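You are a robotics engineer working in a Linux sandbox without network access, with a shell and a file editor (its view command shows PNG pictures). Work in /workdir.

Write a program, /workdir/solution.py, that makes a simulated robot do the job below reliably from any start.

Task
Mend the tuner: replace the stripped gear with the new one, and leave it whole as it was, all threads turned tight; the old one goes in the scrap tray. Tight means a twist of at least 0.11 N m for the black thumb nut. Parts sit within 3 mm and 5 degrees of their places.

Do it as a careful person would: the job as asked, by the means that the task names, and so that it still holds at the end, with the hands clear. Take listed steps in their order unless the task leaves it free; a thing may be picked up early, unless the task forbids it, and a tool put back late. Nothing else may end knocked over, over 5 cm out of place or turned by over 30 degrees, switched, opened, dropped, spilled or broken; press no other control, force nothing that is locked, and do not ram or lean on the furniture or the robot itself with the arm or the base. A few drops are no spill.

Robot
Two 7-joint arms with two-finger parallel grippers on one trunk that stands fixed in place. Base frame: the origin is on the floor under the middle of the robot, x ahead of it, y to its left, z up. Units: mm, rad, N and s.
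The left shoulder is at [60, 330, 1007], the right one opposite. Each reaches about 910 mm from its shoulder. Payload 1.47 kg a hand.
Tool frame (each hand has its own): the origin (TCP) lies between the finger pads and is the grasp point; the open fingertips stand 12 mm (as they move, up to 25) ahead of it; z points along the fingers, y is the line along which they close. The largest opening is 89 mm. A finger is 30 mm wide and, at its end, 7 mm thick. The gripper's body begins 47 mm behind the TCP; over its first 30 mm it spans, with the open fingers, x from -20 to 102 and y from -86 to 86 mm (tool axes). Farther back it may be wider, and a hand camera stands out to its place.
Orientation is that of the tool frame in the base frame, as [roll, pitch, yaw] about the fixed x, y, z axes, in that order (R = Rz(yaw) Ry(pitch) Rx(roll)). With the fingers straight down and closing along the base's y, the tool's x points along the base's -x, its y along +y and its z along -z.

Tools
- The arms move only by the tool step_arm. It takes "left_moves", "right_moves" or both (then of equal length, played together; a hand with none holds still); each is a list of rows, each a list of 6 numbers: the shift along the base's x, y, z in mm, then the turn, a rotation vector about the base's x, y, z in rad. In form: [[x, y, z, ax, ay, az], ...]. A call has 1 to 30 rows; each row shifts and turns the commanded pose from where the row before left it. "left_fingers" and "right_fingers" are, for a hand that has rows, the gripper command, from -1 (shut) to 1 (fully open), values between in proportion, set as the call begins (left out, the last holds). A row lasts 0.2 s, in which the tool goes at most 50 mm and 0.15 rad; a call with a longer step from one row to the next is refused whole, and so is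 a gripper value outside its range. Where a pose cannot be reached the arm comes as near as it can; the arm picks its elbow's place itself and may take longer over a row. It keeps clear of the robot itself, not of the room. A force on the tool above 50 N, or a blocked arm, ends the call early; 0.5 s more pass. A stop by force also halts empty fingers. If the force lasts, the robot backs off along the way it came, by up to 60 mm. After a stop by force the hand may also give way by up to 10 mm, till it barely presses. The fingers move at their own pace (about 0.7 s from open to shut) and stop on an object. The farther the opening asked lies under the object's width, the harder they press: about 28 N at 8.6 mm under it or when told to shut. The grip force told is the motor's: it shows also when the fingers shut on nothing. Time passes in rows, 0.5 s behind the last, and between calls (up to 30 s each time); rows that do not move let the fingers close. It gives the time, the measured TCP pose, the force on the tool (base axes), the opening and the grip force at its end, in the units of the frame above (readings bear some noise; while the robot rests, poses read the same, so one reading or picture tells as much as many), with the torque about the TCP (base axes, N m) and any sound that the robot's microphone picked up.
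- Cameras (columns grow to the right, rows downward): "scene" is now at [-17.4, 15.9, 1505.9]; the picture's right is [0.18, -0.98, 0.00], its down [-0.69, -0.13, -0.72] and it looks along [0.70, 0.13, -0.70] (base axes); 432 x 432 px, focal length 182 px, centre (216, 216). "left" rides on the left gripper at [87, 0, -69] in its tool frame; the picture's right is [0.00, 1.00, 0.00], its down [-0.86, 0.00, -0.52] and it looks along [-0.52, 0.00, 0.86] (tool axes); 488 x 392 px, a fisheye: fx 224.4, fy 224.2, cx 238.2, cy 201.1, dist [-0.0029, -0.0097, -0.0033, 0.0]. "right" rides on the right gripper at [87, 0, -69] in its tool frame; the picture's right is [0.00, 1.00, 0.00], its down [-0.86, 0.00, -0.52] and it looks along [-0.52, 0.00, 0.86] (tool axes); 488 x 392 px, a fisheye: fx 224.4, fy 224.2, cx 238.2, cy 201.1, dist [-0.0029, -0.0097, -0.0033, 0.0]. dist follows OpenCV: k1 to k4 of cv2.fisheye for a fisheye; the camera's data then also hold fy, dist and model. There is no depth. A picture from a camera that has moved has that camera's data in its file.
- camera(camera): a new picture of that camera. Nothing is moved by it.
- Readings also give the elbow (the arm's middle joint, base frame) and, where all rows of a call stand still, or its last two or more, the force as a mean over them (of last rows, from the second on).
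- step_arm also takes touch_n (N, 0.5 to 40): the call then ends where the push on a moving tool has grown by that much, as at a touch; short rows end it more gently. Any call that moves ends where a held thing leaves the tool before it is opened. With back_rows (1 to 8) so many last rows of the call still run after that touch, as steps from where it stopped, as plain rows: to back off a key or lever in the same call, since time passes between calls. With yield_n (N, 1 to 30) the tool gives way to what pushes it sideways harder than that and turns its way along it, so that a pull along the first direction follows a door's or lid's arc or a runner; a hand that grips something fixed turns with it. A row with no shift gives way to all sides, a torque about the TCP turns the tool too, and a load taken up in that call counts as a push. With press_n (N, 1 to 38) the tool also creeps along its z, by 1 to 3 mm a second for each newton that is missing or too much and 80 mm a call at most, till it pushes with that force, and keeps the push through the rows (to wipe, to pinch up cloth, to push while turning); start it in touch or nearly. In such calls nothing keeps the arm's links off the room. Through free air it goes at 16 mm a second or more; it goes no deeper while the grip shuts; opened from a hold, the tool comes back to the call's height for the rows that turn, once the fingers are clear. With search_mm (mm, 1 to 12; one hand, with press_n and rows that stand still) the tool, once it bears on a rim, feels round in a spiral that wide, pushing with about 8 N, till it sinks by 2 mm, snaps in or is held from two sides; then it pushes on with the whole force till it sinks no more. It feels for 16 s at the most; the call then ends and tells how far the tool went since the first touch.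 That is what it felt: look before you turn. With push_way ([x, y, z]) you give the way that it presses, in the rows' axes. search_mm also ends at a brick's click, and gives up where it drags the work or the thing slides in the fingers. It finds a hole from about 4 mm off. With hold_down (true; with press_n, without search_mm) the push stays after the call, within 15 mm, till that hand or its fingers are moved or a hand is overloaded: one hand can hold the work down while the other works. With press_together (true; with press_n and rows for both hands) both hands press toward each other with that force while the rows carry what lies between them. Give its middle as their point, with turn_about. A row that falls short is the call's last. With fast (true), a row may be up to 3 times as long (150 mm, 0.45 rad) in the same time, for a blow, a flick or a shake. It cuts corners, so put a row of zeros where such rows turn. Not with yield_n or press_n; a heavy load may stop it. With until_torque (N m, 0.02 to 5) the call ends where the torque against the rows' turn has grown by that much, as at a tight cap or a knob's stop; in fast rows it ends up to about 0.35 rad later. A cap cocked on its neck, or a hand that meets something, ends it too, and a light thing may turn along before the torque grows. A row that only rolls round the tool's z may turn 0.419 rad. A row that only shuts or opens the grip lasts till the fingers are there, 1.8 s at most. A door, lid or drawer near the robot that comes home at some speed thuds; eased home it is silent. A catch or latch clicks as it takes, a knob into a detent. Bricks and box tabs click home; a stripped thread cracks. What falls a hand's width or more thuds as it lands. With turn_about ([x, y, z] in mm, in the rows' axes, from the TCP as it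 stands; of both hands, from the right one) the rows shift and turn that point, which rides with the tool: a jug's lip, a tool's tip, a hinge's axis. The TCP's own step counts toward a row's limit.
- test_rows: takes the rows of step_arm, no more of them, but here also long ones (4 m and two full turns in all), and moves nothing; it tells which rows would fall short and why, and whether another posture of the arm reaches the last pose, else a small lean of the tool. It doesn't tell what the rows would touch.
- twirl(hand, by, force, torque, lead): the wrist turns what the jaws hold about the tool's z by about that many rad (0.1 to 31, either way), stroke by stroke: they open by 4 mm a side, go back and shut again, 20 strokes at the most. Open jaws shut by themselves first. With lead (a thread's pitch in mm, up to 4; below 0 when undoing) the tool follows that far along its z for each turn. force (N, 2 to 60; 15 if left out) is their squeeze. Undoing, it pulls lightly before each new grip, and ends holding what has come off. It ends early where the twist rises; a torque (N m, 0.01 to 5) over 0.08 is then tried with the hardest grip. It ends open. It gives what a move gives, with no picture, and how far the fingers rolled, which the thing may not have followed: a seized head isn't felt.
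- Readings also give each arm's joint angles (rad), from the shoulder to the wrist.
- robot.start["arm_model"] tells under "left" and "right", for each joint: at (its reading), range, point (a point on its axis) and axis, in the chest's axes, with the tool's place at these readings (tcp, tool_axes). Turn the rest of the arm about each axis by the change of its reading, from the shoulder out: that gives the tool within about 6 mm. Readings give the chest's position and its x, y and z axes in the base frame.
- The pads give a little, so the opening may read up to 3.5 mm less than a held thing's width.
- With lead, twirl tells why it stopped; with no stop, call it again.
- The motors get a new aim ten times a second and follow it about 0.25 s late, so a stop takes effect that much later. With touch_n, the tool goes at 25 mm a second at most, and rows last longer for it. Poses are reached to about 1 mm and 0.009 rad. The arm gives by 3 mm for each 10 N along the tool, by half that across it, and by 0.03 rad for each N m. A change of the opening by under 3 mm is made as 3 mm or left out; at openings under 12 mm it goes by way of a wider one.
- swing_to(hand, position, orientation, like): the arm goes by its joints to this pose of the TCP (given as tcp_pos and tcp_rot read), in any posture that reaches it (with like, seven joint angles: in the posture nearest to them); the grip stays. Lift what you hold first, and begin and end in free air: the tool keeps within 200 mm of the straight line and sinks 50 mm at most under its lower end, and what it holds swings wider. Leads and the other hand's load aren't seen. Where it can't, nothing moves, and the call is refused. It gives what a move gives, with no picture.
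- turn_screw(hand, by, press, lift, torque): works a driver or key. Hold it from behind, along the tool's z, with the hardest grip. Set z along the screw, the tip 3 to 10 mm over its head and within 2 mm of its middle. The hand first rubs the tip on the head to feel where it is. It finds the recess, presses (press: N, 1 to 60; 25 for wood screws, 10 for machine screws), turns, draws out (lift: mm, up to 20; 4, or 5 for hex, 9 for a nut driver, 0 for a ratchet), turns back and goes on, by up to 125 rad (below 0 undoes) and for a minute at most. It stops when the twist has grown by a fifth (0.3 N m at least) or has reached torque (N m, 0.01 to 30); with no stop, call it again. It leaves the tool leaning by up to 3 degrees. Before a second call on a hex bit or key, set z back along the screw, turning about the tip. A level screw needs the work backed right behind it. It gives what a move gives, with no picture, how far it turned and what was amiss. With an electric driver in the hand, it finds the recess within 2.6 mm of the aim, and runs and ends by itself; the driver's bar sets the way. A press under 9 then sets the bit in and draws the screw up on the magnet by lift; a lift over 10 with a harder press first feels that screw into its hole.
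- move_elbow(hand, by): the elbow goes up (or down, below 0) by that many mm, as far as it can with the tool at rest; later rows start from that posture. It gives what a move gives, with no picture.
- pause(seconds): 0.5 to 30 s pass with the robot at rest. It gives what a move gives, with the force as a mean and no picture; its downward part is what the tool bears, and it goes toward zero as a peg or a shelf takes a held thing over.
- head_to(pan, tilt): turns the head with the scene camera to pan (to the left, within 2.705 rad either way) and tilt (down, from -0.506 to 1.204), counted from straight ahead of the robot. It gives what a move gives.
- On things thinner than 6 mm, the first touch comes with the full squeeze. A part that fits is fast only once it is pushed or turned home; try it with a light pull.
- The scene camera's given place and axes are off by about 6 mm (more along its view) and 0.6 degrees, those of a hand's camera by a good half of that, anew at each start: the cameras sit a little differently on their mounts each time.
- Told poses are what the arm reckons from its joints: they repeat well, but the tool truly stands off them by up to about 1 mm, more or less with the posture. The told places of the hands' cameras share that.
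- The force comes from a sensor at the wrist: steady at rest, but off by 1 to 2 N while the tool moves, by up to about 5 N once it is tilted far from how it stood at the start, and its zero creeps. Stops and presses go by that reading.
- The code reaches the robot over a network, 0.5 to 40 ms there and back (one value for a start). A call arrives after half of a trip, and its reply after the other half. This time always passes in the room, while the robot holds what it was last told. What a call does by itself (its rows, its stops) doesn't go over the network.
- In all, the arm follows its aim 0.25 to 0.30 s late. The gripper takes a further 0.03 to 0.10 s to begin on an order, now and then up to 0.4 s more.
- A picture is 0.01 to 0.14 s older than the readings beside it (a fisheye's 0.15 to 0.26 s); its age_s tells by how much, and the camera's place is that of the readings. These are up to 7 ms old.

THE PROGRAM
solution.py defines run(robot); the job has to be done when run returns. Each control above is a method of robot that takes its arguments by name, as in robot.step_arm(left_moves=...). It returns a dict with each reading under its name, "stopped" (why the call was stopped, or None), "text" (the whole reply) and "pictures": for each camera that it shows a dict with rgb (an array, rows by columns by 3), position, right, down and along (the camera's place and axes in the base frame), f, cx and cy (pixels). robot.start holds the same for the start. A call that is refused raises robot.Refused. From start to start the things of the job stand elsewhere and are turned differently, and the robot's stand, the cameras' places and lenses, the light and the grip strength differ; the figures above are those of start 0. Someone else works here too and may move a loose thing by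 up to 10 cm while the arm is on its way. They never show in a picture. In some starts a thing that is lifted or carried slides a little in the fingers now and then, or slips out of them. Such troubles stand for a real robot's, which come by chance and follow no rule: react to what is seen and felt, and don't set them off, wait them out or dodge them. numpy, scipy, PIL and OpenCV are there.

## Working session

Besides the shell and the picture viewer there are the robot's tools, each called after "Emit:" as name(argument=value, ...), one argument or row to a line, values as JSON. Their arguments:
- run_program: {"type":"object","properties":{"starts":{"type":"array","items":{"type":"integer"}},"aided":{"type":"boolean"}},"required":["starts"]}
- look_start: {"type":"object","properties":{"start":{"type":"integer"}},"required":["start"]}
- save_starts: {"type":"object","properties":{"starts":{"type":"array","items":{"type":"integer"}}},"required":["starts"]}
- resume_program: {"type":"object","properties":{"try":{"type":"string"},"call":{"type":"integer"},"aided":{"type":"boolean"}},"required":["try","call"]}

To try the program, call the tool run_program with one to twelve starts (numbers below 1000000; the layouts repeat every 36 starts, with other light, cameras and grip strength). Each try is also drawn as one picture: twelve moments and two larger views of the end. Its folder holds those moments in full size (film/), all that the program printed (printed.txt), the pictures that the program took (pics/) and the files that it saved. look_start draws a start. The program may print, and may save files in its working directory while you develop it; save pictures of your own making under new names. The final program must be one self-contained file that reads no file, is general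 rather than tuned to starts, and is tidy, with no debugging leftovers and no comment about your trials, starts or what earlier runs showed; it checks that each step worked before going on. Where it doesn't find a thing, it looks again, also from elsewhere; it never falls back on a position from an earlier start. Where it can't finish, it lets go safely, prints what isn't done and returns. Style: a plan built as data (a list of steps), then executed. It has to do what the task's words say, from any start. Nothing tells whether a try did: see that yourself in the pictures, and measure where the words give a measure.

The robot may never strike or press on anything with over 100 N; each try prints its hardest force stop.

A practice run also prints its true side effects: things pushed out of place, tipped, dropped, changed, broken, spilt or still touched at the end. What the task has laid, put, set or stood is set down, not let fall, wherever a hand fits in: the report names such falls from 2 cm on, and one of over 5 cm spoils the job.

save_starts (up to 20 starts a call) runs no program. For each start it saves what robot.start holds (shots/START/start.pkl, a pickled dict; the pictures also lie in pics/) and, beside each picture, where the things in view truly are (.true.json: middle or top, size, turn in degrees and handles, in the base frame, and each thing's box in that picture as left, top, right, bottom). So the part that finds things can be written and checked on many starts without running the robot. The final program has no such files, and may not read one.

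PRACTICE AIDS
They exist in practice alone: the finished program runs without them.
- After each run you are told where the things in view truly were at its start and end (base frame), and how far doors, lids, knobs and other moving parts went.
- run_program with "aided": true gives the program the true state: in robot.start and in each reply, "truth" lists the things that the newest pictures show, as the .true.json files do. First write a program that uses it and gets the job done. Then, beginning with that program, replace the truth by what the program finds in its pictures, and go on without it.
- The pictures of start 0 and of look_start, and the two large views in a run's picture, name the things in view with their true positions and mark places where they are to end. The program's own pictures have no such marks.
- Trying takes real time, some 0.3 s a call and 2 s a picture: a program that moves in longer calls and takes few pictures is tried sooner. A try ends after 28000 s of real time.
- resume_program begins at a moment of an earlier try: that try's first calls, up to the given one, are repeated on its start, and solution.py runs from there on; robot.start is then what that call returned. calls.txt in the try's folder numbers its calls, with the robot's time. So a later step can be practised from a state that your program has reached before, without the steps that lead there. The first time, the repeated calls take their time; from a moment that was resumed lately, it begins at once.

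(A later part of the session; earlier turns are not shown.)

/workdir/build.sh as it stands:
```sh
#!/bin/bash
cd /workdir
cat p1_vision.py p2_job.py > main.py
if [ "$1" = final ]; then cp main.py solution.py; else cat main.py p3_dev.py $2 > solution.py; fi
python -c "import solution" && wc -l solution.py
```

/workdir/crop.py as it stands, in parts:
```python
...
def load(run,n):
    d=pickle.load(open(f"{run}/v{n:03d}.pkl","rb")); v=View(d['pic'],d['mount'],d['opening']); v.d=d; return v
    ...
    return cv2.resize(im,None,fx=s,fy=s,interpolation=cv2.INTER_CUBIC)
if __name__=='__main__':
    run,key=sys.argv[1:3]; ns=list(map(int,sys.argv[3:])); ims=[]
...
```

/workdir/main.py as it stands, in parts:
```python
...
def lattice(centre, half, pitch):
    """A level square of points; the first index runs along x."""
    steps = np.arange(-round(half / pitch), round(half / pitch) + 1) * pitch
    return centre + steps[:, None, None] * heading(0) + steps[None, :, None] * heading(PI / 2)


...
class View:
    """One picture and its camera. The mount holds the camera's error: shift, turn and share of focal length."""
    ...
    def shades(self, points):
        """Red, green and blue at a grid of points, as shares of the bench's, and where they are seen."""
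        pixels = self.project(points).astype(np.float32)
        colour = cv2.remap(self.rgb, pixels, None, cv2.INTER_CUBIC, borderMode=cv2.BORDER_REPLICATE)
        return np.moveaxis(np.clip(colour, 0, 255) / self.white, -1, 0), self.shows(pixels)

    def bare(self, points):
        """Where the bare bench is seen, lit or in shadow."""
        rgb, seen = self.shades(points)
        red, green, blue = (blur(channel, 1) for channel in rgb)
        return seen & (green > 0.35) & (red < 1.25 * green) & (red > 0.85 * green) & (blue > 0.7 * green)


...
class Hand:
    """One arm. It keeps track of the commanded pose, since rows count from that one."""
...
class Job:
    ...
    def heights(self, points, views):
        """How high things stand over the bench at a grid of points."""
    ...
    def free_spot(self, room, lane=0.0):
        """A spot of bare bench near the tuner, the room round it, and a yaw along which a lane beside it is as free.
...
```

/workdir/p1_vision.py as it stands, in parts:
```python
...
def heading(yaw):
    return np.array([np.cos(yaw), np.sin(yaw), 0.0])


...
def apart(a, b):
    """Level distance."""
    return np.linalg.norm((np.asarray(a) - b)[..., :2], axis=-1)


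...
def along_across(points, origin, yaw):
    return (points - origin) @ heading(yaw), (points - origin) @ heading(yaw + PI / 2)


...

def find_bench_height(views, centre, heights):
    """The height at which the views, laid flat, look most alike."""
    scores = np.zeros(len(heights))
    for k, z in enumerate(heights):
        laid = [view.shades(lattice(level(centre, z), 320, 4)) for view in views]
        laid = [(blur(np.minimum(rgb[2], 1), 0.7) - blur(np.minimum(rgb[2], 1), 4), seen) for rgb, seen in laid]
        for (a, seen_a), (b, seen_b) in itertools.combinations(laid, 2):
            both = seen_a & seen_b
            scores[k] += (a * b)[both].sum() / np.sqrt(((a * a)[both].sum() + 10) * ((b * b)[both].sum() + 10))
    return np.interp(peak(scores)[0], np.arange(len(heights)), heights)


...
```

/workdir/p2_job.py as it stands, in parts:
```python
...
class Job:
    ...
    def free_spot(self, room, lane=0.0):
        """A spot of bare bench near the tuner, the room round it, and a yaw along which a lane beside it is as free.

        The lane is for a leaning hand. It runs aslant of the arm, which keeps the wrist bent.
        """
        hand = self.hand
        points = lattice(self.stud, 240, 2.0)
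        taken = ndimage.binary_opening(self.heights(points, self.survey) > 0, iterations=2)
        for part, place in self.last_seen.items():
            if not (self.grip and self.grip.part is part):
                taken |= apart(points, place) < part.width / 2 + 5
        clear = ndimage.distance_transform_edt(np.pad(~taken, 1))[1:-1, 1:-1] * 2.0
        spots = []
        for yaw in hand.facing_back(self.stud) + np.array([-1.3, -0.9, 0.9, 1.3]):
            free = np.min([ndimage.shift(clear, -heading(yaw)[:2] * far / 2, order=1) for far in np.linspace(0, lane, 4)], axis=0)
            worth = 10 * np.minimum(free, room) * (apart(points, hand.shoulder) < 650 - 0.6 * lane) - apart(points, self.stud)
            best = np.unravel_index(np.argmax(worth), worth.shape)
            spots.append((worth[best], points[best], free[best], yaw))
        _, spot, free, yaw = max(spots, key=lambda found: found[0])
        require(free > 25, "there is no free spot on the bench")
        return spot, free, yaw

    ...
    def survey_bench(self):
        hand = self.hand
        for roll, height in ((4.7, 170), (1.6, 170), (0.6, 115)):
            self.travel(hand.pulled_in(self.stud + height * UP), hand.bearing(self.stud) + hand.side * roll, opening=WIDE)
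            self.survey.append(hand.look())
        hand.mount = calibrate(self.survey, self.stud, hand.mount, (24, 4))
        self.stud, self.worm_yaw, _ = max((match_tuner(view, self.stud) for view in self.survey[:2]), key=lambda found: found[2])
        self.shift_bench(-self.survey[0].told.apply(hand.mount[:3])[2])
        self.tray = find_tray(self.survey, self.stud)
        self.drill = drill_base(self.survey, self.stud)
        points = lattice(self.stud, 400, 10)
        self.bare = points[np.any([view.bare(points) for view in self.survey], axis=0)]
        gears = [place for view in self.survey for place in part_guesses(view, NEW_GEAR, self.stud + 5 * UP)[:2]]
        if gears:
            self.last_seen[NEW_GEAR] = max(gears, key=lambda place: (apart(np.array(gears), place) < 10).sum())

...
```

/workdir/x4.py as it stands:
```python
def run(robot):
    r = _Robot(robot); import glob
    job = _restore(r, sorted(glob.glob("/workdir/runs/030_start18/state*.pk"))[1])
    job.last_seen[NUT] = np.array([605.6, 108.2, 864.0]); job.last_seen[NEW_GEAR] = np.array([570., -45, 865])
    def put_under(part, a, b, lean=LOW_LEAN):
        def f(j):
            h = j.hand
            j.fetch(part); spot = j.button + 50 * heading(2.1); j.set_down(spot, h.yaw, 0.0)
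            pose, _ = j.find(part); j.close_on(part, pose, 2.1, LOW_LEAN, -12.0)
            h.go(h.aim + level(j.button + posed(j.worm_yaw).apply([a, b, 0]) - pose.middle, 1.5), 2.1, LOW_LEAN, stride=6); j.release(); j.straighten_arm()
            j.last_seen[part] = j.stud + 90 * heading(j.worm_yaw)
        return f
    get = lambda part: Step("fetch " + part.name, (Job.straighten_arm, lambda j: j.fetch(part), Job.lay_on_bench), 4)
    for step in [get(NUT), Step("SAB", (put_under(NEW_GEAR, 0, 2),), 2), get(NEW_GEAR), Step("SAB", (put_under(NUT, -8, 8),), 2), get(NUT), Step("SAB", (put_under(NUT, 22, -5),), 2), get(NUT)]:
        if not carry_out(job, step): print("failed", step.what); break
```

Emit:
run_program(
  starts=[113,116,117,118],
  aided=true,
)

```text
start 113: the program ran to its end; ended at 1331 s after 785 calls; force stops 0; side effects: none; picture: runs/048_start113/film.png
truly, at the start (base frame, mm): new gear middle [644.0, 51.0, 865.0], turned 37.0 degrees; black thumb nut middle [566.0, 99.0, 914.0], turned -135.0 degrees; stripped gear middle [566.0, 99.0, 905.0], turned -135.0 degrees; scrap tray inside top [689.0, 179.0, 864.0], turned -119.0 degrees; maple chip middle [530.0, -191.0, 864.0], turned -158.0 degrees; open gear tuner middle [541.0, 111.0, 893.0], turned -135.0 degrees; drill feed lever middle [670.0, -232.0, 1306.0], turned to -0.0 degrees (shut 0.0, open 100.0)
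truly, at the end (base frame, mm): new gear middle [566.0, 99.0, 905.0], turned -136.0 degrees; black thumb nut middle [566.0, 99.0, 914.0], turned 57.0 degrees; scrap tray inside top [689.0, 179.0, 864.0], turned -119.0 degrees; open gear tuner middle [542.0, 111.0, 893.0], turned -136.0 degrees; maple chip middle [530.0, -191.0, 864.0], turned -158.0 degrees; scrap tray middle [689.0, 179.0, 871.0], turned -119.0 degrees; drill feed lever middle [670.0, -232.0, 1306.0], turned to -0.0 degrees (shut 0.0, open 100.0)
truly, parts that move: drill feed lever turns from 0 (shut) to 100 (open) degrees: -0 at the start, -0 to -0 on the way, -0 at the end; drill chuck turns from 0 (shut) to 360 (open) degrees: 0 at the start, 0 to 0 on the way, 0 at the end; drill quill slides from 0 (shut) to 60 (open) mm: -0 at the start, -0 to -0 on the way, -0 at the end; drill switch turns from -12 (shut) to 12 (open) degrees: -12 at the start, -12 to -12 on the way, -12 at the end; beige wood slides from 0 (shut) to 15 (open) mm: 0 at the start, 0 to 0 on the way, 0 at the end; beige wood slides from 0 (shut) to 4 (open) mm: 0 at the start, 0 to 0 on the way, 0 at the end
SABOTAGE gear: the part slipped out of the fingers
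SABOTAGE gear: the part slipped out of the fingers
SABOTAGE gear: the part slipped out of the fingers
SABOTAGE nut: the part slipped out of the fingers
SABOTAGE nut: the part slipped out of the fingers
SABOTAGE nut: SABOTAGE not flipped yet
SABOTAGE nut: the place for the part is not as it looked
SABOTAGE nut: the part slipped out of the fingers
seat the new gear: the part slipped out of the fingers
seat the new gear: the new gear lay upside down, so it was turned over
screw the thumb nut on tight: the part slipped out of the fingers
screw the thumb nut on tight: the part slipped out of the fingers
screw the thumb nut on tight: the nut's thread did not catch
The tuner is mended.
t=1331 real=1292

start 116: the program ran to its end; ended at 744 s after 457 calls; force stops 0; side effects: none; picture: runs/048_start116/film.png
truly, at the start (base frame, mm): new gear middle [720.0, -92.0, 865.0], turned -125.0 degrees; black thumb nut middle [636.0, -42.0, 914.0], turned -135.0 degrees; stripped gear middle [636.0, -42.0, 905.0], turned -135.0 degrees; scrap tray inside top [521.0, -187.0, 864.0], turned 56.0 degrees; scrap tray middle [521.0, -187.0, 871.0], turned 56.0 degrees; open gear tuner middle [612.0, -30.0, 893.0], turned -135.0 degrees; maple chip middle [601.0, -332.0, 864.0], turned -158.0 degrees; drill switch middle [752.0, -271.0, 1249.0], turned to -12.0 degrees (shut -12.0, open 12.0)
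truly, at the end (base frame, mm): new gear middle [570.0, -123.0, 865.0], turned -46.0 degrees; black thumb nut middle [618.0, -145.0, 864.0], turned 9.0 degrees; stripped gear middle [521.0, -187.0, 869.0], turned -163.0 degrees; scrap tray inside top [521.0, -187.0, 864.0], turned 56.0 degrees; scrap tray middle [521.0, -187.0, 871.0], turned 56.0 degrees; maple chip middle [601.0, -332.0, 864.0], turned -158.0 degrees; open gear tuner middle [612.0, -30.0, 893.0], turned -135.0 degrees; drill switch middle [752.0, -271.0, 1249.0], turned to -12.0 degrees (shut -12.0, open 12.0); drill chuck middle [792.0, -311.0, 1137.0], turned to 0.0 degrees (shut 0.0, open 360.0); drill feed lever middle [740.0, -373.0, 1306.0], turned to -0.0 degrees (shut 0.0, open 100.0)
truly, parts that move: drill switch turns from -12 (shut) to 12 (open) degrees: -12 at the start, -12 to -12 on the way, -12 at the end; drill chuck turns from 0 (shut) to 360 (open) degrees: 0 at the start, 0 to 0 on the way, 0 at the end; drill feed lever turns from 0 (shut) to 100 (open) degrees: -0 at the start, -0 to -0 on the way, -0 at the end; drill quill slides from 0 (shut) to 60 (open) mm: -0 at the start, -0 to -0 on the way, -0 at the end; beige wood slides from 0 (shut) to 15 (open) mm: 0 at the start, 0 to 0 on the way, 0 at the end; beige wood slides from 0 (shut) to 4 (open) mm: 0 at the start, 0 to 0 on the way, 0 at the end
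SABOTAGE nut: the fingers met something on their way down
SABOTAGE nut: the hand did not get where it was sent
SABOTAGE nut: the hand did not get where it was sent
SABOTAGE nut: the hand did not get where it was sent
SABOTAGE nut: the hand did not get where it was sent
SABOTAGE nut: the hand did not get where it was sent
SABOTAGE nut: the hand met something on its way
SABOTAGE nut: the hand did not get where it was sent
Not done: SABOTAGE nut; seat the new gear; screw the thumb nut on tight; take the hands away
t=744 real=669

start 117: the program ran to its end; ended at 978 s after 585 calls; force stops 0; side effects: none; picture: runs/048_start117/film.png
truly, at the start (base frame, mm): new gear middle [568.0, -51.0, 865.0], turned -144.0 degrees; black thumb nut middle [601.0, 64.0, 914.0], turned -135.0 degrees; stripped gear middle [601.0, 64.0, 905.0], turned -135.0 degrees; scrap tray inside top [720.0, 140.0, 864.0], turned -160.0 degrees; open gear tuner middle [577.0, 76.0, 893.0], turned -135.0 degrees; drill chuck middle [757.0, -205.0, 1137.0], turned to 0.0 degrees (shut 0.0, open 360.0); maple chip middle [566.0, -226.0, 864.0], turned -158.0 degrees
truly, at the end (base frame, mm): new gear middle [601.0, 64.0, 905.0], turned 42.0 degrees; black thumb nut middle [601.0, 64.0, 914.0], turned 53.0 degrees; stripped gear middle [722.0, 140.0, 869.0], turned 170.0 degrees; scrap tray inside top [720.0, 140.0, 864.0], turned -160.0 degrees; open gear tuner middle [577.0, 76.0, 893.0], turned -136.0 degrees; maple chip middle [566.0, -226.0, 864.0], turned -158.0 degrees
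truly, parts that move: drill chuck turns from 0 (shut) to 360 (open) degrees: 0 at the start, 0 to 0 on the way, 0 at the end; drill feed lever turns from 0 (shut) to 100 (open) degrees: -0 at the start, -0 to -0 on the way, -0 at the end; drill quill slides from 0 (shut) to 60 (open) mm: -0 at the start, -0 to -0 on the way, -0 at the end; drill switch turns from -12 (shut) to 12 (open) degrees: -12 at the start, -12 to -12 on the way, -12 at the end; beige wood slides from 0 (shut) to 15 (open) mm: 0 at the start, 0 to 0 on the way, 0 at the end; beige wood slides from 0 (shut) to 4 (open) mm: 0 at the start, 0 to 0 on the way, 0 at the end
SABOTAGE nut: SABOTAGE not flipped yet
SABOTAGE nut: the part slipped out of the fingers
seat the new gear: the new gear has moved
seat the new gear: the part slipped out of the fingers
screw the thumb nut on tight: the part slipped out of the fingers
screw the thumb nut on tight: the nut's thread did not catch
The tuner is mended.
t=978 real=933

start 118: the program ran to its end; ended at 1117 s after 574 calls; force stops 0; side effects: tn gear on the floor; picture: runs/048_start118/film.png
truly, at the start (base frame, mm): new gear middle [527.0, 28.0, 865.0], turned 173.0 degrees; black thumb nut middle [636.0, 28.0, 914.0], turned -135.0 degrees; stripped gear middle [636.0, 28.0, 905.0], turned -135.0 degrees; scrap tray inside top [739.0, 152.0, 864.0], turned -116.0 degrees; open gear tuner middle [612.0, 40.0, 893.0], turned -135.0 degrees; drill feed lever middle [740.0, -303.0, 1306.0], turned to -0.0 degrees (shut 0.0, open 100.0); maple chip middle [601.0, -262.0, 864.0], turned -158.0 degrees; drill chuck middle [792.0, -240.0, 1137.0], turned to 0.0 degrees (shut 0.0, open 360.0)
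truly, at the end (base frame, mm): black thumb nut middle [607.0, 110.0, 864.0], turned -5.0 degrees; stripped gear middle [740.0, 152.0, 869.0], turned 164.0 degrees; scrap tray inside top [739.0, 152.0, 864.0], turned -116.0 degrees; open gear tuner middle [612.0, 40.0, 893.0], turned -134.0 degrees; maple chip middle [601.0, -262.0, 864.0], turned -158.0 degrees
truly, parts that move: drill feed lever turns from 0 (shut) to 100 (open) degrees: -0 at the start, -0 to -0 on the way, -0 at the end; drill chuck turns from 0 (shut) to 360 (open) degrees: 0 at the start, 0 to 0 on the way, 0 at the end; drill switch turns from -12 (shut) to 12 (open) degrees: -12 at the start, -12 to -12 on the way, -12 at the end; drill quill slides from 0 (shut) to 60 (open) mm: -0 at the start, -0 to -0 on the way, -0 at the end; beige wood slides from 0 (shut) to 15 (open) mm: 0 at the start, 0 to 0 on the way, 0 at the end; beige wood slides from 0 (shut) to 4 (open) mm: 0 at the start, 0 to 0 on the way, 0 at the end
SABOTAGE gear: the new gear is nowhere to be seen
SABOTAGE gear: the new gear is nowhere to be seen
SABOTAGE gear: the new gear is nowhere to be seen
SABOTAGE gear: the new gear is nowhere to be seen
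SABOTAGE gear: the new gear is nowhere to be seen
SABOTAGE gear: the new gear is nowhere to be seen
SABOTAGE gear: the new gear is nowhere to be seen
SABOTAGE gear: the new gear is nowhere to be seen
Not done: SABOTAGE gear; SABOTAGE nut; seat the new gear; screw the thumb nut on tight; take the hands away
t=1117 real=858
```

```bash
cd /workdir && python dig.py runs/048_start116 "==== SABOTAGE nut" | cut -c1-230 | head -60
```

```text
 371.9 #207 ==== SABOTAGE nut
 377.8 find_part (v37, v38) thumb nut -> [ 669.53 -120.13 863.8 ] yaw 0.8 fit 0.86]
 381.1 find_part (v39, v40) thumb nut -> [ 669.66 -120.23 863.8 ] yaw -1.1 fit 0.87]
 381.1 choose_grip thumb nut [ 669.66 -120.23 863.8 ] yaw -1.1 fit 0.87] (v39, v40) -> (-2.22, 0.00, 0.00, True)
 388.1 fit_flat (v41) thumb nut -> [ 670.09 -120.24 863.8 ] yaw -1.3 fit 0.80]
 391.1 #221 v42 take tcp [ 669.7 -119.3 885.8] yaw -2.2 open 17.7 q [ 0.1 0.2 -0.1] HELD [-1.2 1.2 21.8 ] tilt 0 twist 40.4 {nut: ([670, -121, 864], 3, 0)}
 391.1 fit_flat (v42) thumb nut -> [ 669.48 -119.8 863.8 ] yaw -0.2 fit 0.67]
 391.1 seen_in_hand v42 22.00 -> ([-0.58 0.12 22. ], 0.00)
 402.0 #226 STOP the force on the tool ([615.9, -142.5, 885.8], [-0.2, -0.6, 0.7], [0.07, 0.0, 0.01])
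 406.8 #230 v43 look_down_at tcp [ 686.5 -171.7 948.9] yaw -0.9 open 88.7 q [ 0. 0.3 -0.2] {nut: ([617, -144, 864], 51, 0)}
 408.2 find_part (v43, v44) thumb nut -> [ 615.66 -143.46 863.8 ] yaw 1.2 fit 0.83]
 415.1 #234 STOP the force on the tool ([626.8, -196.8, 926.2], [-2.1, -0.3, 1.6], [-0.12, -0.18, -0.26])
 415.1 TROUBLE the fingers met something on their way down @ f/turn_over/take/close_on
 417.6 #236 ==== SABOTAGE nut
 422.6 find_part (v45, v46) thumb nut -> [ 615.66 -143.36 863.8 ] yaw -0.8 fit 0.82]
 426.0 find_part (v47, v48) thumb nut -> [ 615.48 -143.7 863.8 ] yaw 0.6 fit 0.86]
 434.2 #247 STOP the force on the tool ([624.0, -151.9, 891.7], [-0.2, -0.4, 0.6], [0.05, 0.01, 0.0])
 440.1 #251 v49 look_down_at tcp [ 686. -172.9 948.9] yaw -0.9 open 88.7 q [-0. 0.4 -0.2] {nut: ([633, -160, 864], 51, 0)}
 441.7 find_part (v49, v50) thumb nut -> [ 632.04 -159.67 863.8 ] yaw -0.1 fit 0.84]
 441.7 choose_grip thumb nut [ 632.04 -159.67 863.8 ] yaw -0.1 fit 0.84] (v49, v50) -> (-2.20, 0.00, 0.00, True)
 448.0 fit_flat (v51) thumb nut -> [ 632.42 -159.35 863.8 ] yaw -3.8 fit 0.85]
 451.1 #259 v52 take tcp [ 632.7 -159.9 885.9] yaw -2.2 open 18.0 q [ 0.0 0.2 -0.1] HELD [ 0.6 1.1 21.9 ] tilt 0 twist -3.0 {nut: ([634, -160, 864], 51, 0)}
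 451.1 fit_flat (v52) thumb nut -> [ 633.19 -159.25 863.8 ] yaw -3.8 fit 0.70]
 451.1 seen_in_hand v52 22.10 -> ([ 0.82 0.05 22.1 ], -0.00)
 461.9 #264 STOP the force on the tool ([616.3, -143.9, 886.0], [-0.1, -0.4, 0.6], [0.07, -0.03, 0.0])
 466.6 #268 v53 look_down_at tcp [ 623.1 -219.6 949.5] yaw -0.9 open 88.7 q [-0.1 0.4 -0.1] {nut: ([617, -144, 864], 98, 0)}
 468.1 find_part (v53, v54) thumb nut -> [ 616.04 -143.87 863.8 ] yaw 1.8 fit 0.86]
 470.6 #271 STOP the arm was blocked (hand on something outside); the commanded pose is now the ([652.5, -161.2, 969.1], [-0.5, -0.5, -0.2], [0.1, -0.06, -0.05])
 470.6 #271 TEXT the right wrist leant on something, up to 35 N
 470.6 #271 TEXT hardest press of base, trunk or arm so far: 32 N
 470.6 #271 TEXT stops so far: 1
 470.6 TROUBLE the hand did not get where it was sent @ f/turn_over/take/close_on/travel/go
 471.6 #272 TEXT the right wrist leant on something, up to 9 N
 471.6 #272 TEXT hardest press of base, trunk or arm so far: 32 N
 471.6 #272 TEXT stops so far: 1
 471.6 #272 ==== SABOTAGE nut
 473.8 #273 TEXT the right wrist leant on something, up to 8 N
 473.8 #273 TEXT hardest press of base, trunk or arm so far: 32 N
 473.8 #273 TEXT stops so far: 1
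 475.4 #275 TEXT hardest press of base, trunk or arm so far: 32 N
 475.4 #275 TEXT stops so far: 1
 475.4 find_part (v55, v56) thumb nut -> [ 615.64 -143.84 863.8 ] yaw 1.5 fit 0.85]
 477.2 #277 TEXT hardest press of base, trunk or arm so far: 32 N
 477.2 #277 TEXT stops so far: 1
 478.6 #279 TEXT hardest press of base, trunk or arm so far: 32 N
 478.6 #279 TEXT stops so far: 1
 478.6 find_part (v57, v58) thumb nut -> [ 615.47 -144.11 863.8 ] yaw 1.4 fit 0.83]
 480.6 #281 TEXT hardest press of base, trunk or arm so far: 32 N
 480.6 #281 TEXT stops so far: 1
 483.5 #282 TEXT hardest press of base, trunk or arm so far: 32 N
 483.5 #282 TEXT stops so far: 1
 486.6 #283 STOP the force on the tool ([623.8, -151.9, 891.8], [-0.6, -0.6, 0.7], [0.08, -0.04, 0.0])
 486.6 #283 TEXT hardest press of base, trunk or arm so far: 32 N
 486.6 #283 TEXT stops so far: 1
 489.4 #284 TEXT hardest press of base, trunk or arm so far: 32 N
 489.4 #284 TEXT stops so far: 1
 491.1 #285 TEXT hardest press of base, trunk or arm so far: 32 N
 491.1 #285 TEXT stops so far: 1
 492.5 #286 TEXT hardest press of base, trunk or arm so far: 32 N
 492.5 #286 TEXT stops so far: 1
```

```bash
cd /workdir && python dig.py runs/048_start118 "==== SABOTAGE gear" | cut -c1-230 | head -45
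```

```text
 217.5 #125 ==== SABOTAGE gear
 223.2 find_part (v21, v22) new gear -> [527.85 27.62 865.6 ] yaw 81.6 fit 0.65]
 227.4 find_part (v23, v24) new gear -> [527.58 27.31 865.6 ] yaw 82.7 fit 0.66]
 227.4 choose_grip new gear [527.58 27.31 865.6 ] yaw 82.7 fit 0.66] (v23, v24) -> (3.01, 0.00, -4.50, True)
 234.8 fit_flat (v25) new gear -> [527.76 27.35 865.6 ] yaw 83.1 fit 0.77]
 238.4 #139 v26 take tcp [531.9 26.8 886.3] yaw 3.0 open 27.5 q [ 0.3 0.2 -0.1 ] HELD [-4.8 0.3 21.3 ] tilt 0 twist 0.3 {new: ([527, 27, 865], 173, 0)}
 238.4 fit_flat (v26) new gear -> [528.27 26.96 865.6 ] yaw 82.9 fit 0.59]
 238.4 seen_in_hand v26 20.70 -> ([-3.62 0.27 20.7 ], 0.00)
 250.2 #144 STOP the force on the tool ([544.4, 115.5, 886.4], [-0.2, 0.3, 0.9], [-0.01, -0.01, 0.01])
 251.2 #145 TEXT heard: thud
 253.2 #146 TEXT heard: thud, thud
 259.0 #148 v27 look_down_at tcp [591.7 60.3 950.3] yaw 4.8 open 88.9 q [ 0.5 -0.0 0.0] {new: ([885, -6, 5], 38, 180)}
 362.5 TROUBLE the new gear is nowhere to be seen @ f/turn_over/find
 363.4 #202 ==== SABOTAGE gear
 471.3 TROUBLE the new gear is nowhere to be seen @ f/find
 472.2 #258 ==== SABOTAGE gear
 576.1 TROUBLE the new gear is nowhere to be seen @ f/find
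 577.0 #309 ==== SABOTAGE gear
 681.8 TROUBLE the new gear is nowhere to be seen @ f/find
 682.7 #360 ==== SABOTAGE gear
 786.5 TROUBLE the new gear is nowhere to be seen @ f/find
 794.8 #414 ==== SABOTAGE gear
 901.9 TROUBLE the new gear is nowhere to be seen @ f/find
 902.7 #469 ==== SABOTAGE gear
1007.1 TROUBLE the new gear is nowhere to be seen @ f/find
1008.0 #520 ==== SABOTAGE gear
1112.2 TROUBLE the new gear is nowhere to be seen @ f/find
1113.1 #571 ==== let go
```

```bash
cd /workdir && sed -n '/#139 v26/,/#148 v27/p' runs/048_start118/log.txt | cut -c1-260; sed -n 138,150p runs/048_start118/calls.txt | cut -c1-330; ls runs/048_start118 | head -20; grep -c "" runs/048_start118/calls.txt; grep -l "thud" runs/*/log.txt | wc -l; grep -B3 "thud" runs/0[34]*/log.txt | grep -v "left the tool" | grep -c thud
```

```text
 238.4 #139 v26 take/_look2 tcp [531.9  26.8 886.3] yaw 3.01 open 27.5 q [ 0.37  0.22 -0.1 ] HELD [-4.89  0.39 21.3 ] tilt 0 twist 0.3 {new: ([527, 27, 865], 173, 0)}
 238.4 fit_flat (v26) new gear [527.43  27.34 865.6 ] -> Pose[[528.27  26.96 865.6 ] yaw 82.9 tilt 0.00 fit 0.59]
 238.4 seen_in_hand  v26 20.70 -> ([-3.62  0.27 20.7 ], 0.00)
 240.9 free_spot  50 100 -> ([543.27 119.04 860.6 ], 50.91, 1.76)
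 250.2 #144 STOP stopped in row 11 (left hand): the force on the tool changed by as much as was asked; the commanded pose now l ([544.4, 115.5, 886.4], [-0.2, 0.3, 0.9], [-0.01, -0.01, 0.01])
 251.2 #145 TEXT heard: thud
 253.2 #146 TEXT heard: thud, thud
 259.0 #148 v27 look_down_at/_look2 tcp [591.7  60.3 950.3] yaw 4.87 open 88.9 q [ 0.51 -0.05  0.03]  {new: ([885, -6, 5], 38, 180)}
138 238.4 s step_arm
139 238.4 s camera
140 240.9 s step_arm
141 244.0 s step_arm
142 245.6 s step_arm
143 247.6 s step_arm
144 250.2 s step_arm
145 251.2 s step_arm
146 253.2 s step_arm
147 259.0 s step_arm
148 259.0 s camera
149 260.4 s step_arm
150 260.4 s camera
calls.txt
film
film.png
log.txt
pics
printed.txt
solution.py
state041.pk
state104.pk
v001.pkl
v002.pkl
v003.pkl
v004.pkl
v005.pkl
v006.pkl
v007.pkl
v008.pkl
v009.pkl
v010.pkl
v011.pkl
574
2
3
```

View /workdir/runs/048_start118/film.png

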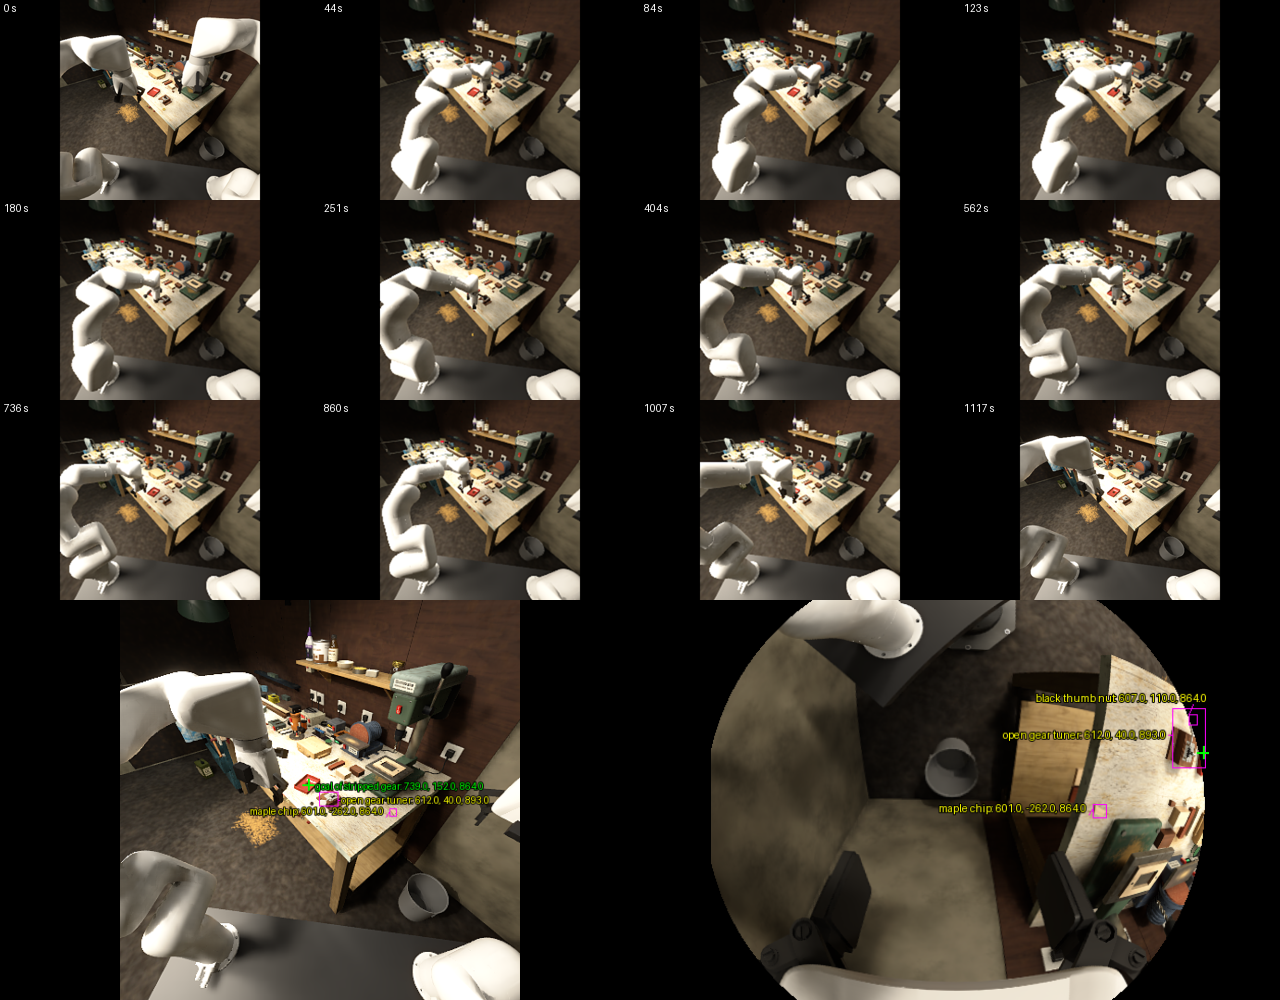

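```bash
cd /workdir && cat > spotmap.py <<'EOF'
import sys,pickle,glob,numpy as np,cv2
import main as M
def job_from(path):
    s=pickle.load(open(path,'rb'))
    j=M.Job.__new__(M.Job); j.__dict__.update(s['st']); j.grip=None
    j.survey=[M.View(p,s['mount']) for p in s['survey']]
    j.last_seen={p:s['seen'][p.name] for p in (M.NUT,M.OLD_GEAR,M.NEW_GEAR) if p.name in s['seen']}
    h=M.Hand.__new__(M.Hand); h.name=s['hand']; h.side=1 if h.name=='left' else -1; h.shoulder=np.array([60,330.*h.side,1007]); j.hand=h
    return j
if __name__=='__main__':
    j=job_from(sorted(glob.glob(sys.argv[1]+'/state*.pk'))[-1])
    pts=M.lattice(j.stud,240,2.0); ims=[]
    spots=[j.free_spot(38)[0],j.free_spot(50,100)[0],j.free_spot(66)[0]]
    def mark(im):
        im=np.ascontiguousarray(im)
        for s,c in zip(spots,[(0,255,0),(255,0,255),(0,128,255)]):
            r,cc=((s-pts[0,0])[:2]/2).astype(int); cv2.circle(im,(int(cc),int(r)),7,c,1)
        return im[::-1,::-1]
    for v in j.survey:
        rgb,seen=v.shades(pts); im=np.clip(np.moveaxis(rgb,0,-1)*200*seen[...,None],0,255).astype(np.uint8)
        b=np.repeat(v.bare(pts)[...,None],3,2).astype(np.uint8)*255
        ims.append(np.vstack([mark(im),mark(b)]))
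    t=np.repeat((j.heights(pts,j.survey)==0)[...,None],3,2).astype(np.uint8)*255
    ims.append(np.vstack([mark(t),t*0]))
    cv2.imwrite('v/c.png',np.hstack(ims)[...,::-1]); print(spots,len(ims))
EOF
python spotmap.py runs/048_start118
```

```text
[array([568.81067564, -38.19765131, 860.6       ]), array([542.81067564, 119.80234869, 860.6       ]), array([548.81067564, -58.19765131, 860.6       ])] 7
```

View /workdir/v/c.png

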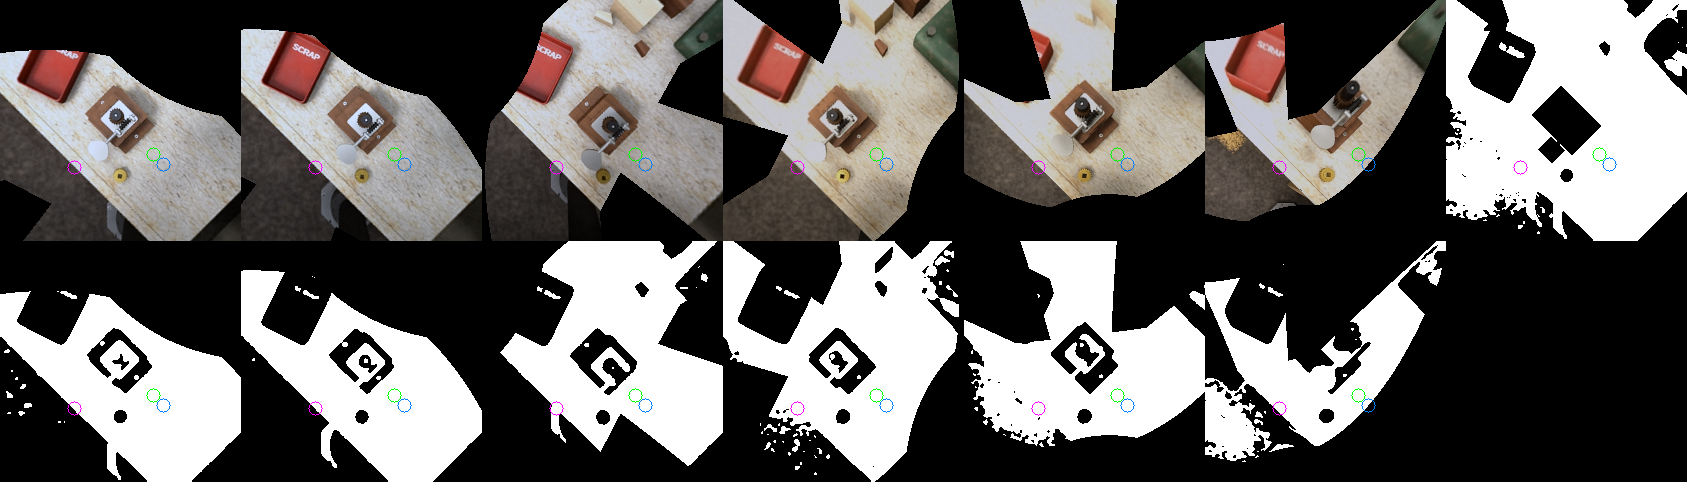

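```bash
cd /workdir && cat > benchstat.py <<'EOF'
import glob,numpy as np,cv2,re,pickle
import main as M
from spotmap import job_from
from scipy import ndimage
runs={}
for d in sorted(glob.glob('runs/*_start*')):
    f=sorted(glob.glob(d+'/state*.pk'))
    if f: runs[int(d.split('start')[1])]=f[0]
print(len(runs))
out={}
for k,f in sorted(runs.items()):
    try: j=job_from(f)
    except Exception as e: print(k,e); continue
    pts=M.lattice(j.stud,240,2.0)
    G=[];S=[];B=[]
    for v in j.survey:
        rgb,seen=v.shades(pts); G.append(rgb[1]); S.append(seen); B.append(v.bare(pts))
    out[k]=dict(G=np.array(G,np.float16),S=np.array(S),B=np.array(B),f=f)
pickle.dump(out,open('benchstat.pkl','wb'))
ims=[]
for k,o in out.items():
    m=(o['G'].astype(float)*o['S']).sum(0)/(o['S'].sum(0)+1e-6)
    im=np.zeros(m.shape+(3,),np.uint8); anyb=o['B'].any(0)
    im[anyb]=(0,0,255); im[anyb&(m>0.45)]=(0,160,255); im[anyb&(m>0.55)]=(0,255,255); im[anyb&(m>0.65)]=(255,255,255)
    im=cv2.resize(np.ascontiguousarray(im[::-1,::-1]),(160,160),interpolation=cv2.INTER_AREA); cv2.putText(im,str(k),(2,14),0,0.5,(0,255,0),2); ims.append(im)
while len(ims)%10: ims.append(ims[0]*0)
cv2.imwrite('v/c.png',np.vstack([np.hstack(ims[i:i+10]) for i in range(0,len(ims),10)]))
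EOF
python benchstat.py
```

```text
45
```

View /workdir/v/c.png

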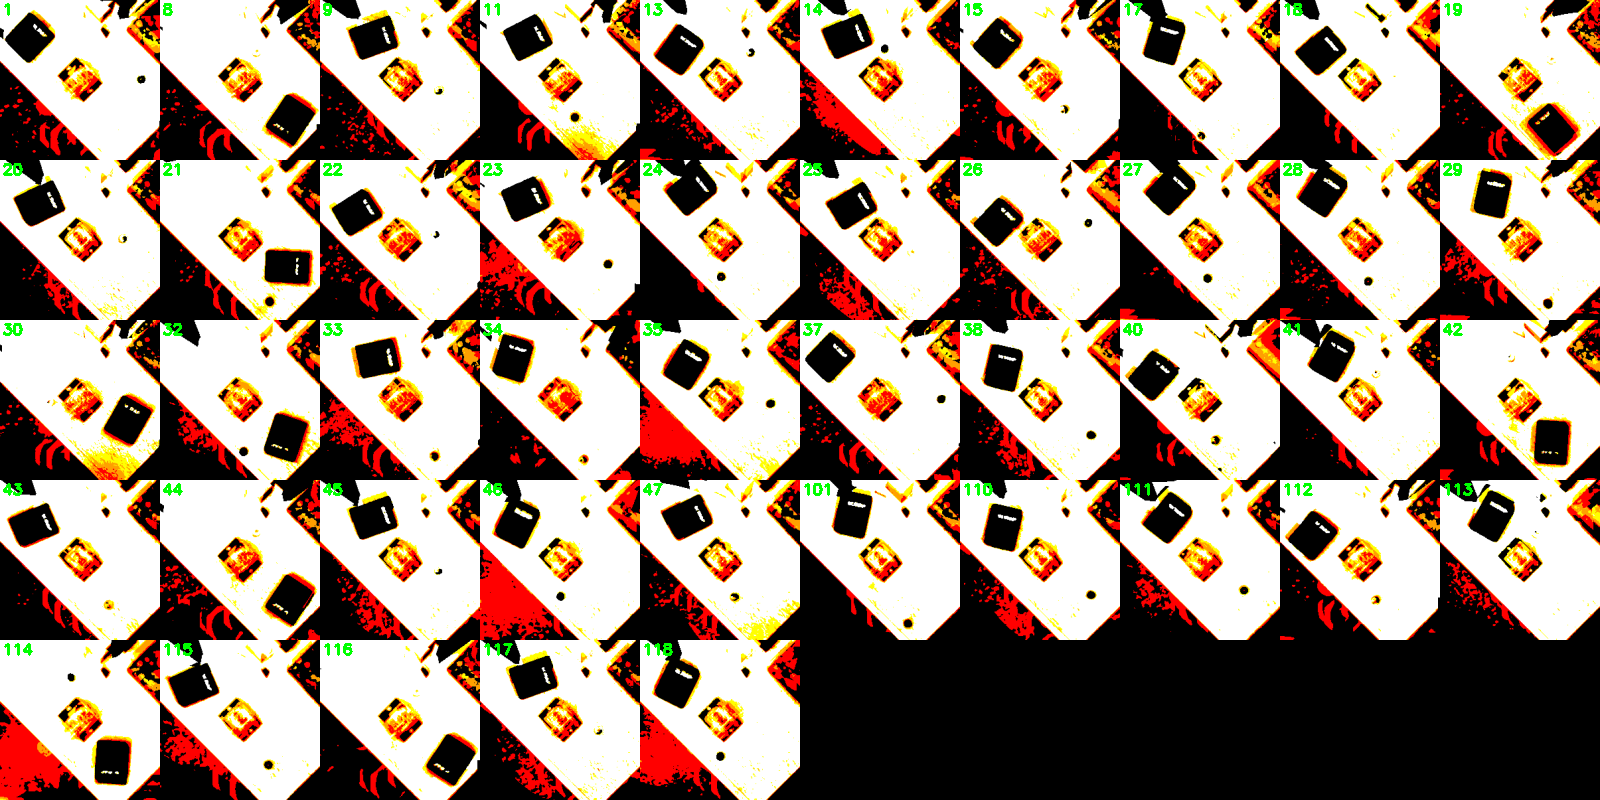

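```bash
cd /workdir && python - <<'EOF'
s = open('p1_vision.py').read()
s = s.replace('''def find_bench_height(views, centre, heights):''', '''def is_bright(views, points):
    """Where the views are bright on the whole; in a single one the floor can pass for bench in shadow."""
    return sum(seen * (green - 0.53) for (_, green, _), seen in (view.shades(points) for view in views)) > 0


def find_bench_height(views, centre, heights):''')
open('p1_vision.py', 'w').write(s)
s = open('p2_job.py').read()
s = s.replace('''        taken = ndimage.binary_opening(self.heights(points, self.survey) > 0, iterations=2)
''', '''        taken = ndimage.binary_opening((self.heights(points, self.survey) > 0) | ~is_bright(self.survey, points), iterations=2)
''')
s = s.replace('''        self.bare = points[np.any([view.bare(points) for view in self.survey], axis=0)]
''', '''        self.bare = points[np.any([view.bare(points) for view in self.survey], axis=0) & is_bright(self.survey, points)]
''')
open('p2_job.py', 'w').write(s)
EOF
./build.sh final
cat > spotstat.py <<'EOF'
import pickle,numpy as np,cv2
import main as M
from spotmap import job_from
from scipy import ndimage
out=pickle.load(open('benchstat.pkl','rb')); ims=[]
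for k,o in out.items():
    j=job_from(o['f']); pts=M.lattice(j.stud,240,2.0)
    br=M.is_bright(j.survey,pts); lit=ndimage.binary_opening(br,iterations=8)
    n=np.array([-1,1,0])/2**.5; edge=(pts[lit]@n).max()
    im=np.repeat(((j.heights(pts,j.survey)==0)&br)[...,None],3,2).astype(np.uint8)*255
    px=lambda s: tuple(int(x) for x in ((s-pts[0,0])[:2]/2)[::-1])
    for d in j.drill: cv2.circle(im,px(d),1,(0,120,0),-1)
    line=f"{k:4d} {j.hand.name[0]} stud {edge-j.stud@n:4.0f}"
    for a,c in (((38,),(0,200,0)),((66,),(255,128,0)),((50,100),(255,0,255))):
        try: s,room,yaw=j.free_spot(*a)
        except M.Trouble: line+=' NONE'; continue
        cv2.circle(im,px(s),7,c,2); line+=f" | edge {edge-s@n:4.0f} room {room:3.0f} far {M.apart(s,j.stud):3.0f}"
        if len(a)>1:
            cv2.line(im,px(s-120*M.heading(yaw)),px(s+300*M.heading(yaw)),c,1)
            al,ac=M.along_across(j.drill,s,yaw); m=(al>-170)&(al<400)
            line+=f" yaw {yaw:5.2f} drill across {abs(ac[m]).min(initial=999):4.0f}"
    print(line)
    im=cv2.resize(np.ascontiguousarray(im[::-1,::-1]),(160,160),interpolation=cv2.INTER_AREA); cv2.putText(im,str(k),(2,154),0,0.5,(0,255,0),2); ims.append(im)
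while len(ims)%10: ims.append(ims[0]*0)
cv2.imwrite('v/c.png',np.vstack([np.hstack(ims[i:i+10]) for i in range(0,len(ims),10)]))
EOF
python spotstat.py
```

```text
1560 solution.py
   1 r stud  129 | edge  208 room  38 far  79 | edge  236 room  66 far 109 | edge  129 room  51 far 107 yaw -1.72 drill across  137
   8 r stud  129 | edge  214 room  39 far  91 | edge  233 room  66 far 128 | edge  140 room  40 far 100 yaw -3.98 drill across  999
   9 l stud  129 | edge   49 room  38 far  89 | edge  102 room  66 far 126 | edge  117 room  51 far 108 yaw  3.58 drill across  194
  11 r stud  129 | edge  208 room  38 far  79 | edge  238 room  66 far 111 | edge  151 room  51 far 110 yaw -1.80 drill across  999
  13 l stud  129 | edge  209 room  38 far  87 | edge  127 room  66 far 123 | edge  129 room  51 far 107 yaw  3.44 drill across  158
  14 l stud  129 | edge   49 room  38 far  89 | edge  127 room  66 far 123 | edge  129 room  51 far 107 yaw  3.50 drill across  156
  15 r stud  129 | edge   48 room  39 far  89 | edge  223 room  66 far 136 | edge   49 room  50 far 155 yaw -1.75 drill across  201
  17 l stud  129 | edge   49 room  38 far  87 | edge  127 room  66 far 123 | edge   92 room  51 far 114 yaw  3.96 drill across  432
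  18 l stud  132 | edge   59 room  38 far 106 | edge   66 room  66 far 161 | edge   55 room  50 far 118 yaw  3.96 drill across  999
  19 r stud  129 | edge  206 room  38 far 104 | edge  216 room  66 far 137 | edge  181 room  32 far 121 yaw -1.28 drill across   45
  20 l stud  129 | edge   49 room  38 far  87 | edge  127 room  66 far 123 | edge   92 room  51 far 114 yaw  3.96 drill across  261
  21 l stud  130 | edge   51 room  38 far  87 | edge   76 room  67 far 133 | edge   65 room  27 far  94 yaw  3.56 drill across  257
  22 r stud  129 | edge  208 room  38 far  79 | edge  127 room  66 far 123 | edge  129 room  51 far 107 yaw -1.72 drill across  177
  23 r stud  130 | edge   49 room  38 far  89 | edge  100 room  66 far 127 | edge   55 room  50 far 119 yaw -1.80 drill across  197
  24 l stud  129 | edge  208 room  38 far  80 | edge  242 room  66 far 115 | edge  129 room  51 far 107 yaw  3.53 drill across  171
  25 l stud  129 | edge   49 room  38 far  87 | edge   91 room  66 far 129 | edge   92 room  51 far 114 yaw  3.96 drill across  258
  26 r stud  129 | edge  209 room  38 far  89 | edge  127 room  66 far 123 | edge  129 room  51 far 107 yaw -1.61 drill across  137
  27 l stud  129 | edge  208 room  38 far  80 | edge  242 room  66 far 115 | edge  133 room  51 far 109 yaw  3.84 drill across  371
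  28 l stud  129 | edge  208 room  38 far  80 | edge  238 room  66 far 125 | edge  129 room  51 far 107 yaw  3.84 drill across  178
  29 r stud  129 | edge  208 room  38 far  79 | edge  127 room  66 far 123 | edge  129 room  51 far 107 yaw -1.64 drill across  131
  30 r stud  130 | edge  209 room  38 far  79 | edge  233 room  62 far 104 | edge   37 room  36 far 132 yaw -1.80 drill across  220
  32 l stud  130 | edge  216 room  38 far  86 | edge  129 room  66 far 123 | edge  116 room  51 far 108 yaw  1.41 drill across  999
  33 r stud  129 | edge  218 room  38 far  90 | edge  136 room  66 far 123 | edge  129 room  51 far 107 yaw -1.70 drill across  130
  34 r stud  129 | edge   49 room  38 far  89 | edge  127 room  66 far 123 | edge  129 room  51 far 107 yaw -1.92 drill across  153
  35 l stud  130 | edge   51 room  38 far  87 | edge  129 room  66 far 123 | edge  130 room  51 far 107 yaw  3.50 drill across  169
  37 r stud  129 | edge  208 room  38 far  79 | edge  127 room  66 far 123 | edge  129 room  51 far 107 yaw -1.72 drill across  132
  38 l stud  129 | edge   49 room  38 far  87 | edge   99 room  66 far 127 | edge   95 room  51 far 113 yaw  3.88 drill across  415
  40 r stud  129 | edge  208 room  38 far  79 | edge  236 room  66 far 109 | edge  221 room  51 far  92 yaw -1.75 drill across  999
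  41 l stud  129 | edge   48 room  38 far  89 | edge  127 room  66 far 123 | edge  129 room  51 far 107 yaw  3.61 drill across  155
  42 r stud  130 | edge   49 room  38 far  89 | edge  115 room  66 far 124 | edge  190 room  37 far 106 yaw -1.66 drill across   75
  43 l stud  129 | edge   49 room  38 far  87 | edge  158 room  64 far 207 | edge   37 room  38 far 119 yaw  3.96 drill across  334
  44 r stud  130 | edge  129 room  38 far  95 | edge  235 room  64 far 130 | edge  140 room  39 far  98 yaw -3.98 drill across  999
  45 l stud  130 | edge   51 room  38 far  89 | edge  103 room  66 far 126 | edge  119 room  51 far 108 yaw  3.58 drill across  208
  46 l stud  130 | edge   51 room  38 far  87 | edge  129 room  66 far 123 | edge   96 room  44 far 129 yaw  3.96 drill across  422
  47 l stud  130 | edge   74 room  38 far 107 | edge  102 room  67 far 194 | edge   41 room  28 far 111 yaw  3.79 drill across  275
 101 l stud  129 | edge   49 room  38 far  87 | edge  127 room  66 far 123 | edge  132 room  51 far 108 yaw  3.82 drill across  191
 110 l stud  129 | edge   49 room  38 far  87 | edge   99 room  66 far 127 | edge   95 room  51 far 113 yaw  3.88 drill across  222
 111 l stud  130 | edge  209 room  38 far  80 | edge  243 room  67 far 122 | edge   99 room  51 far 112 yaw  3.61 drill across  231
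 112 r stud  130 | edge  218 room  38 far  88 | edge  163 room  66 far 127 | edge  144 room  50 far 108 yaw -1.75 drill across  129
 113 l stud  130 | edge   51 room  38 far  87 | edge  129 room  66 far 123 | edge  130 room  51 far 107 yaw  3.62 drill across  999
 114 r stud  130 | edge   49 room  38 far  89 | edge  117 room  66 far 124 | edge  204 room  37 far 104 yaw -1.66 drill across   51
 115 l stud  129 | edge   49 room  38 far  87 | edge  153 room  54 far 114 | edge   37 room  38 far 119 yaw  3.96 drill across  299
 116 r stud  129 | edge  212 room  38 far  90 | edge  233 room  65 far 128 | edge  140 room  41 far 100 yaw -3.98 drill across  999
 117 l stud  129 | edge   49 room  38 far  89 | edge  102 room  66 far 126 | edge  117 room  51 far 108 yaw  3.58 drill across  166
 118 l stud  130 | edge   51 room  38 far  87 | edge  129 room  66 far 123 | edge   95 room  44 far 131 yaw  3.96 drill across  268
```

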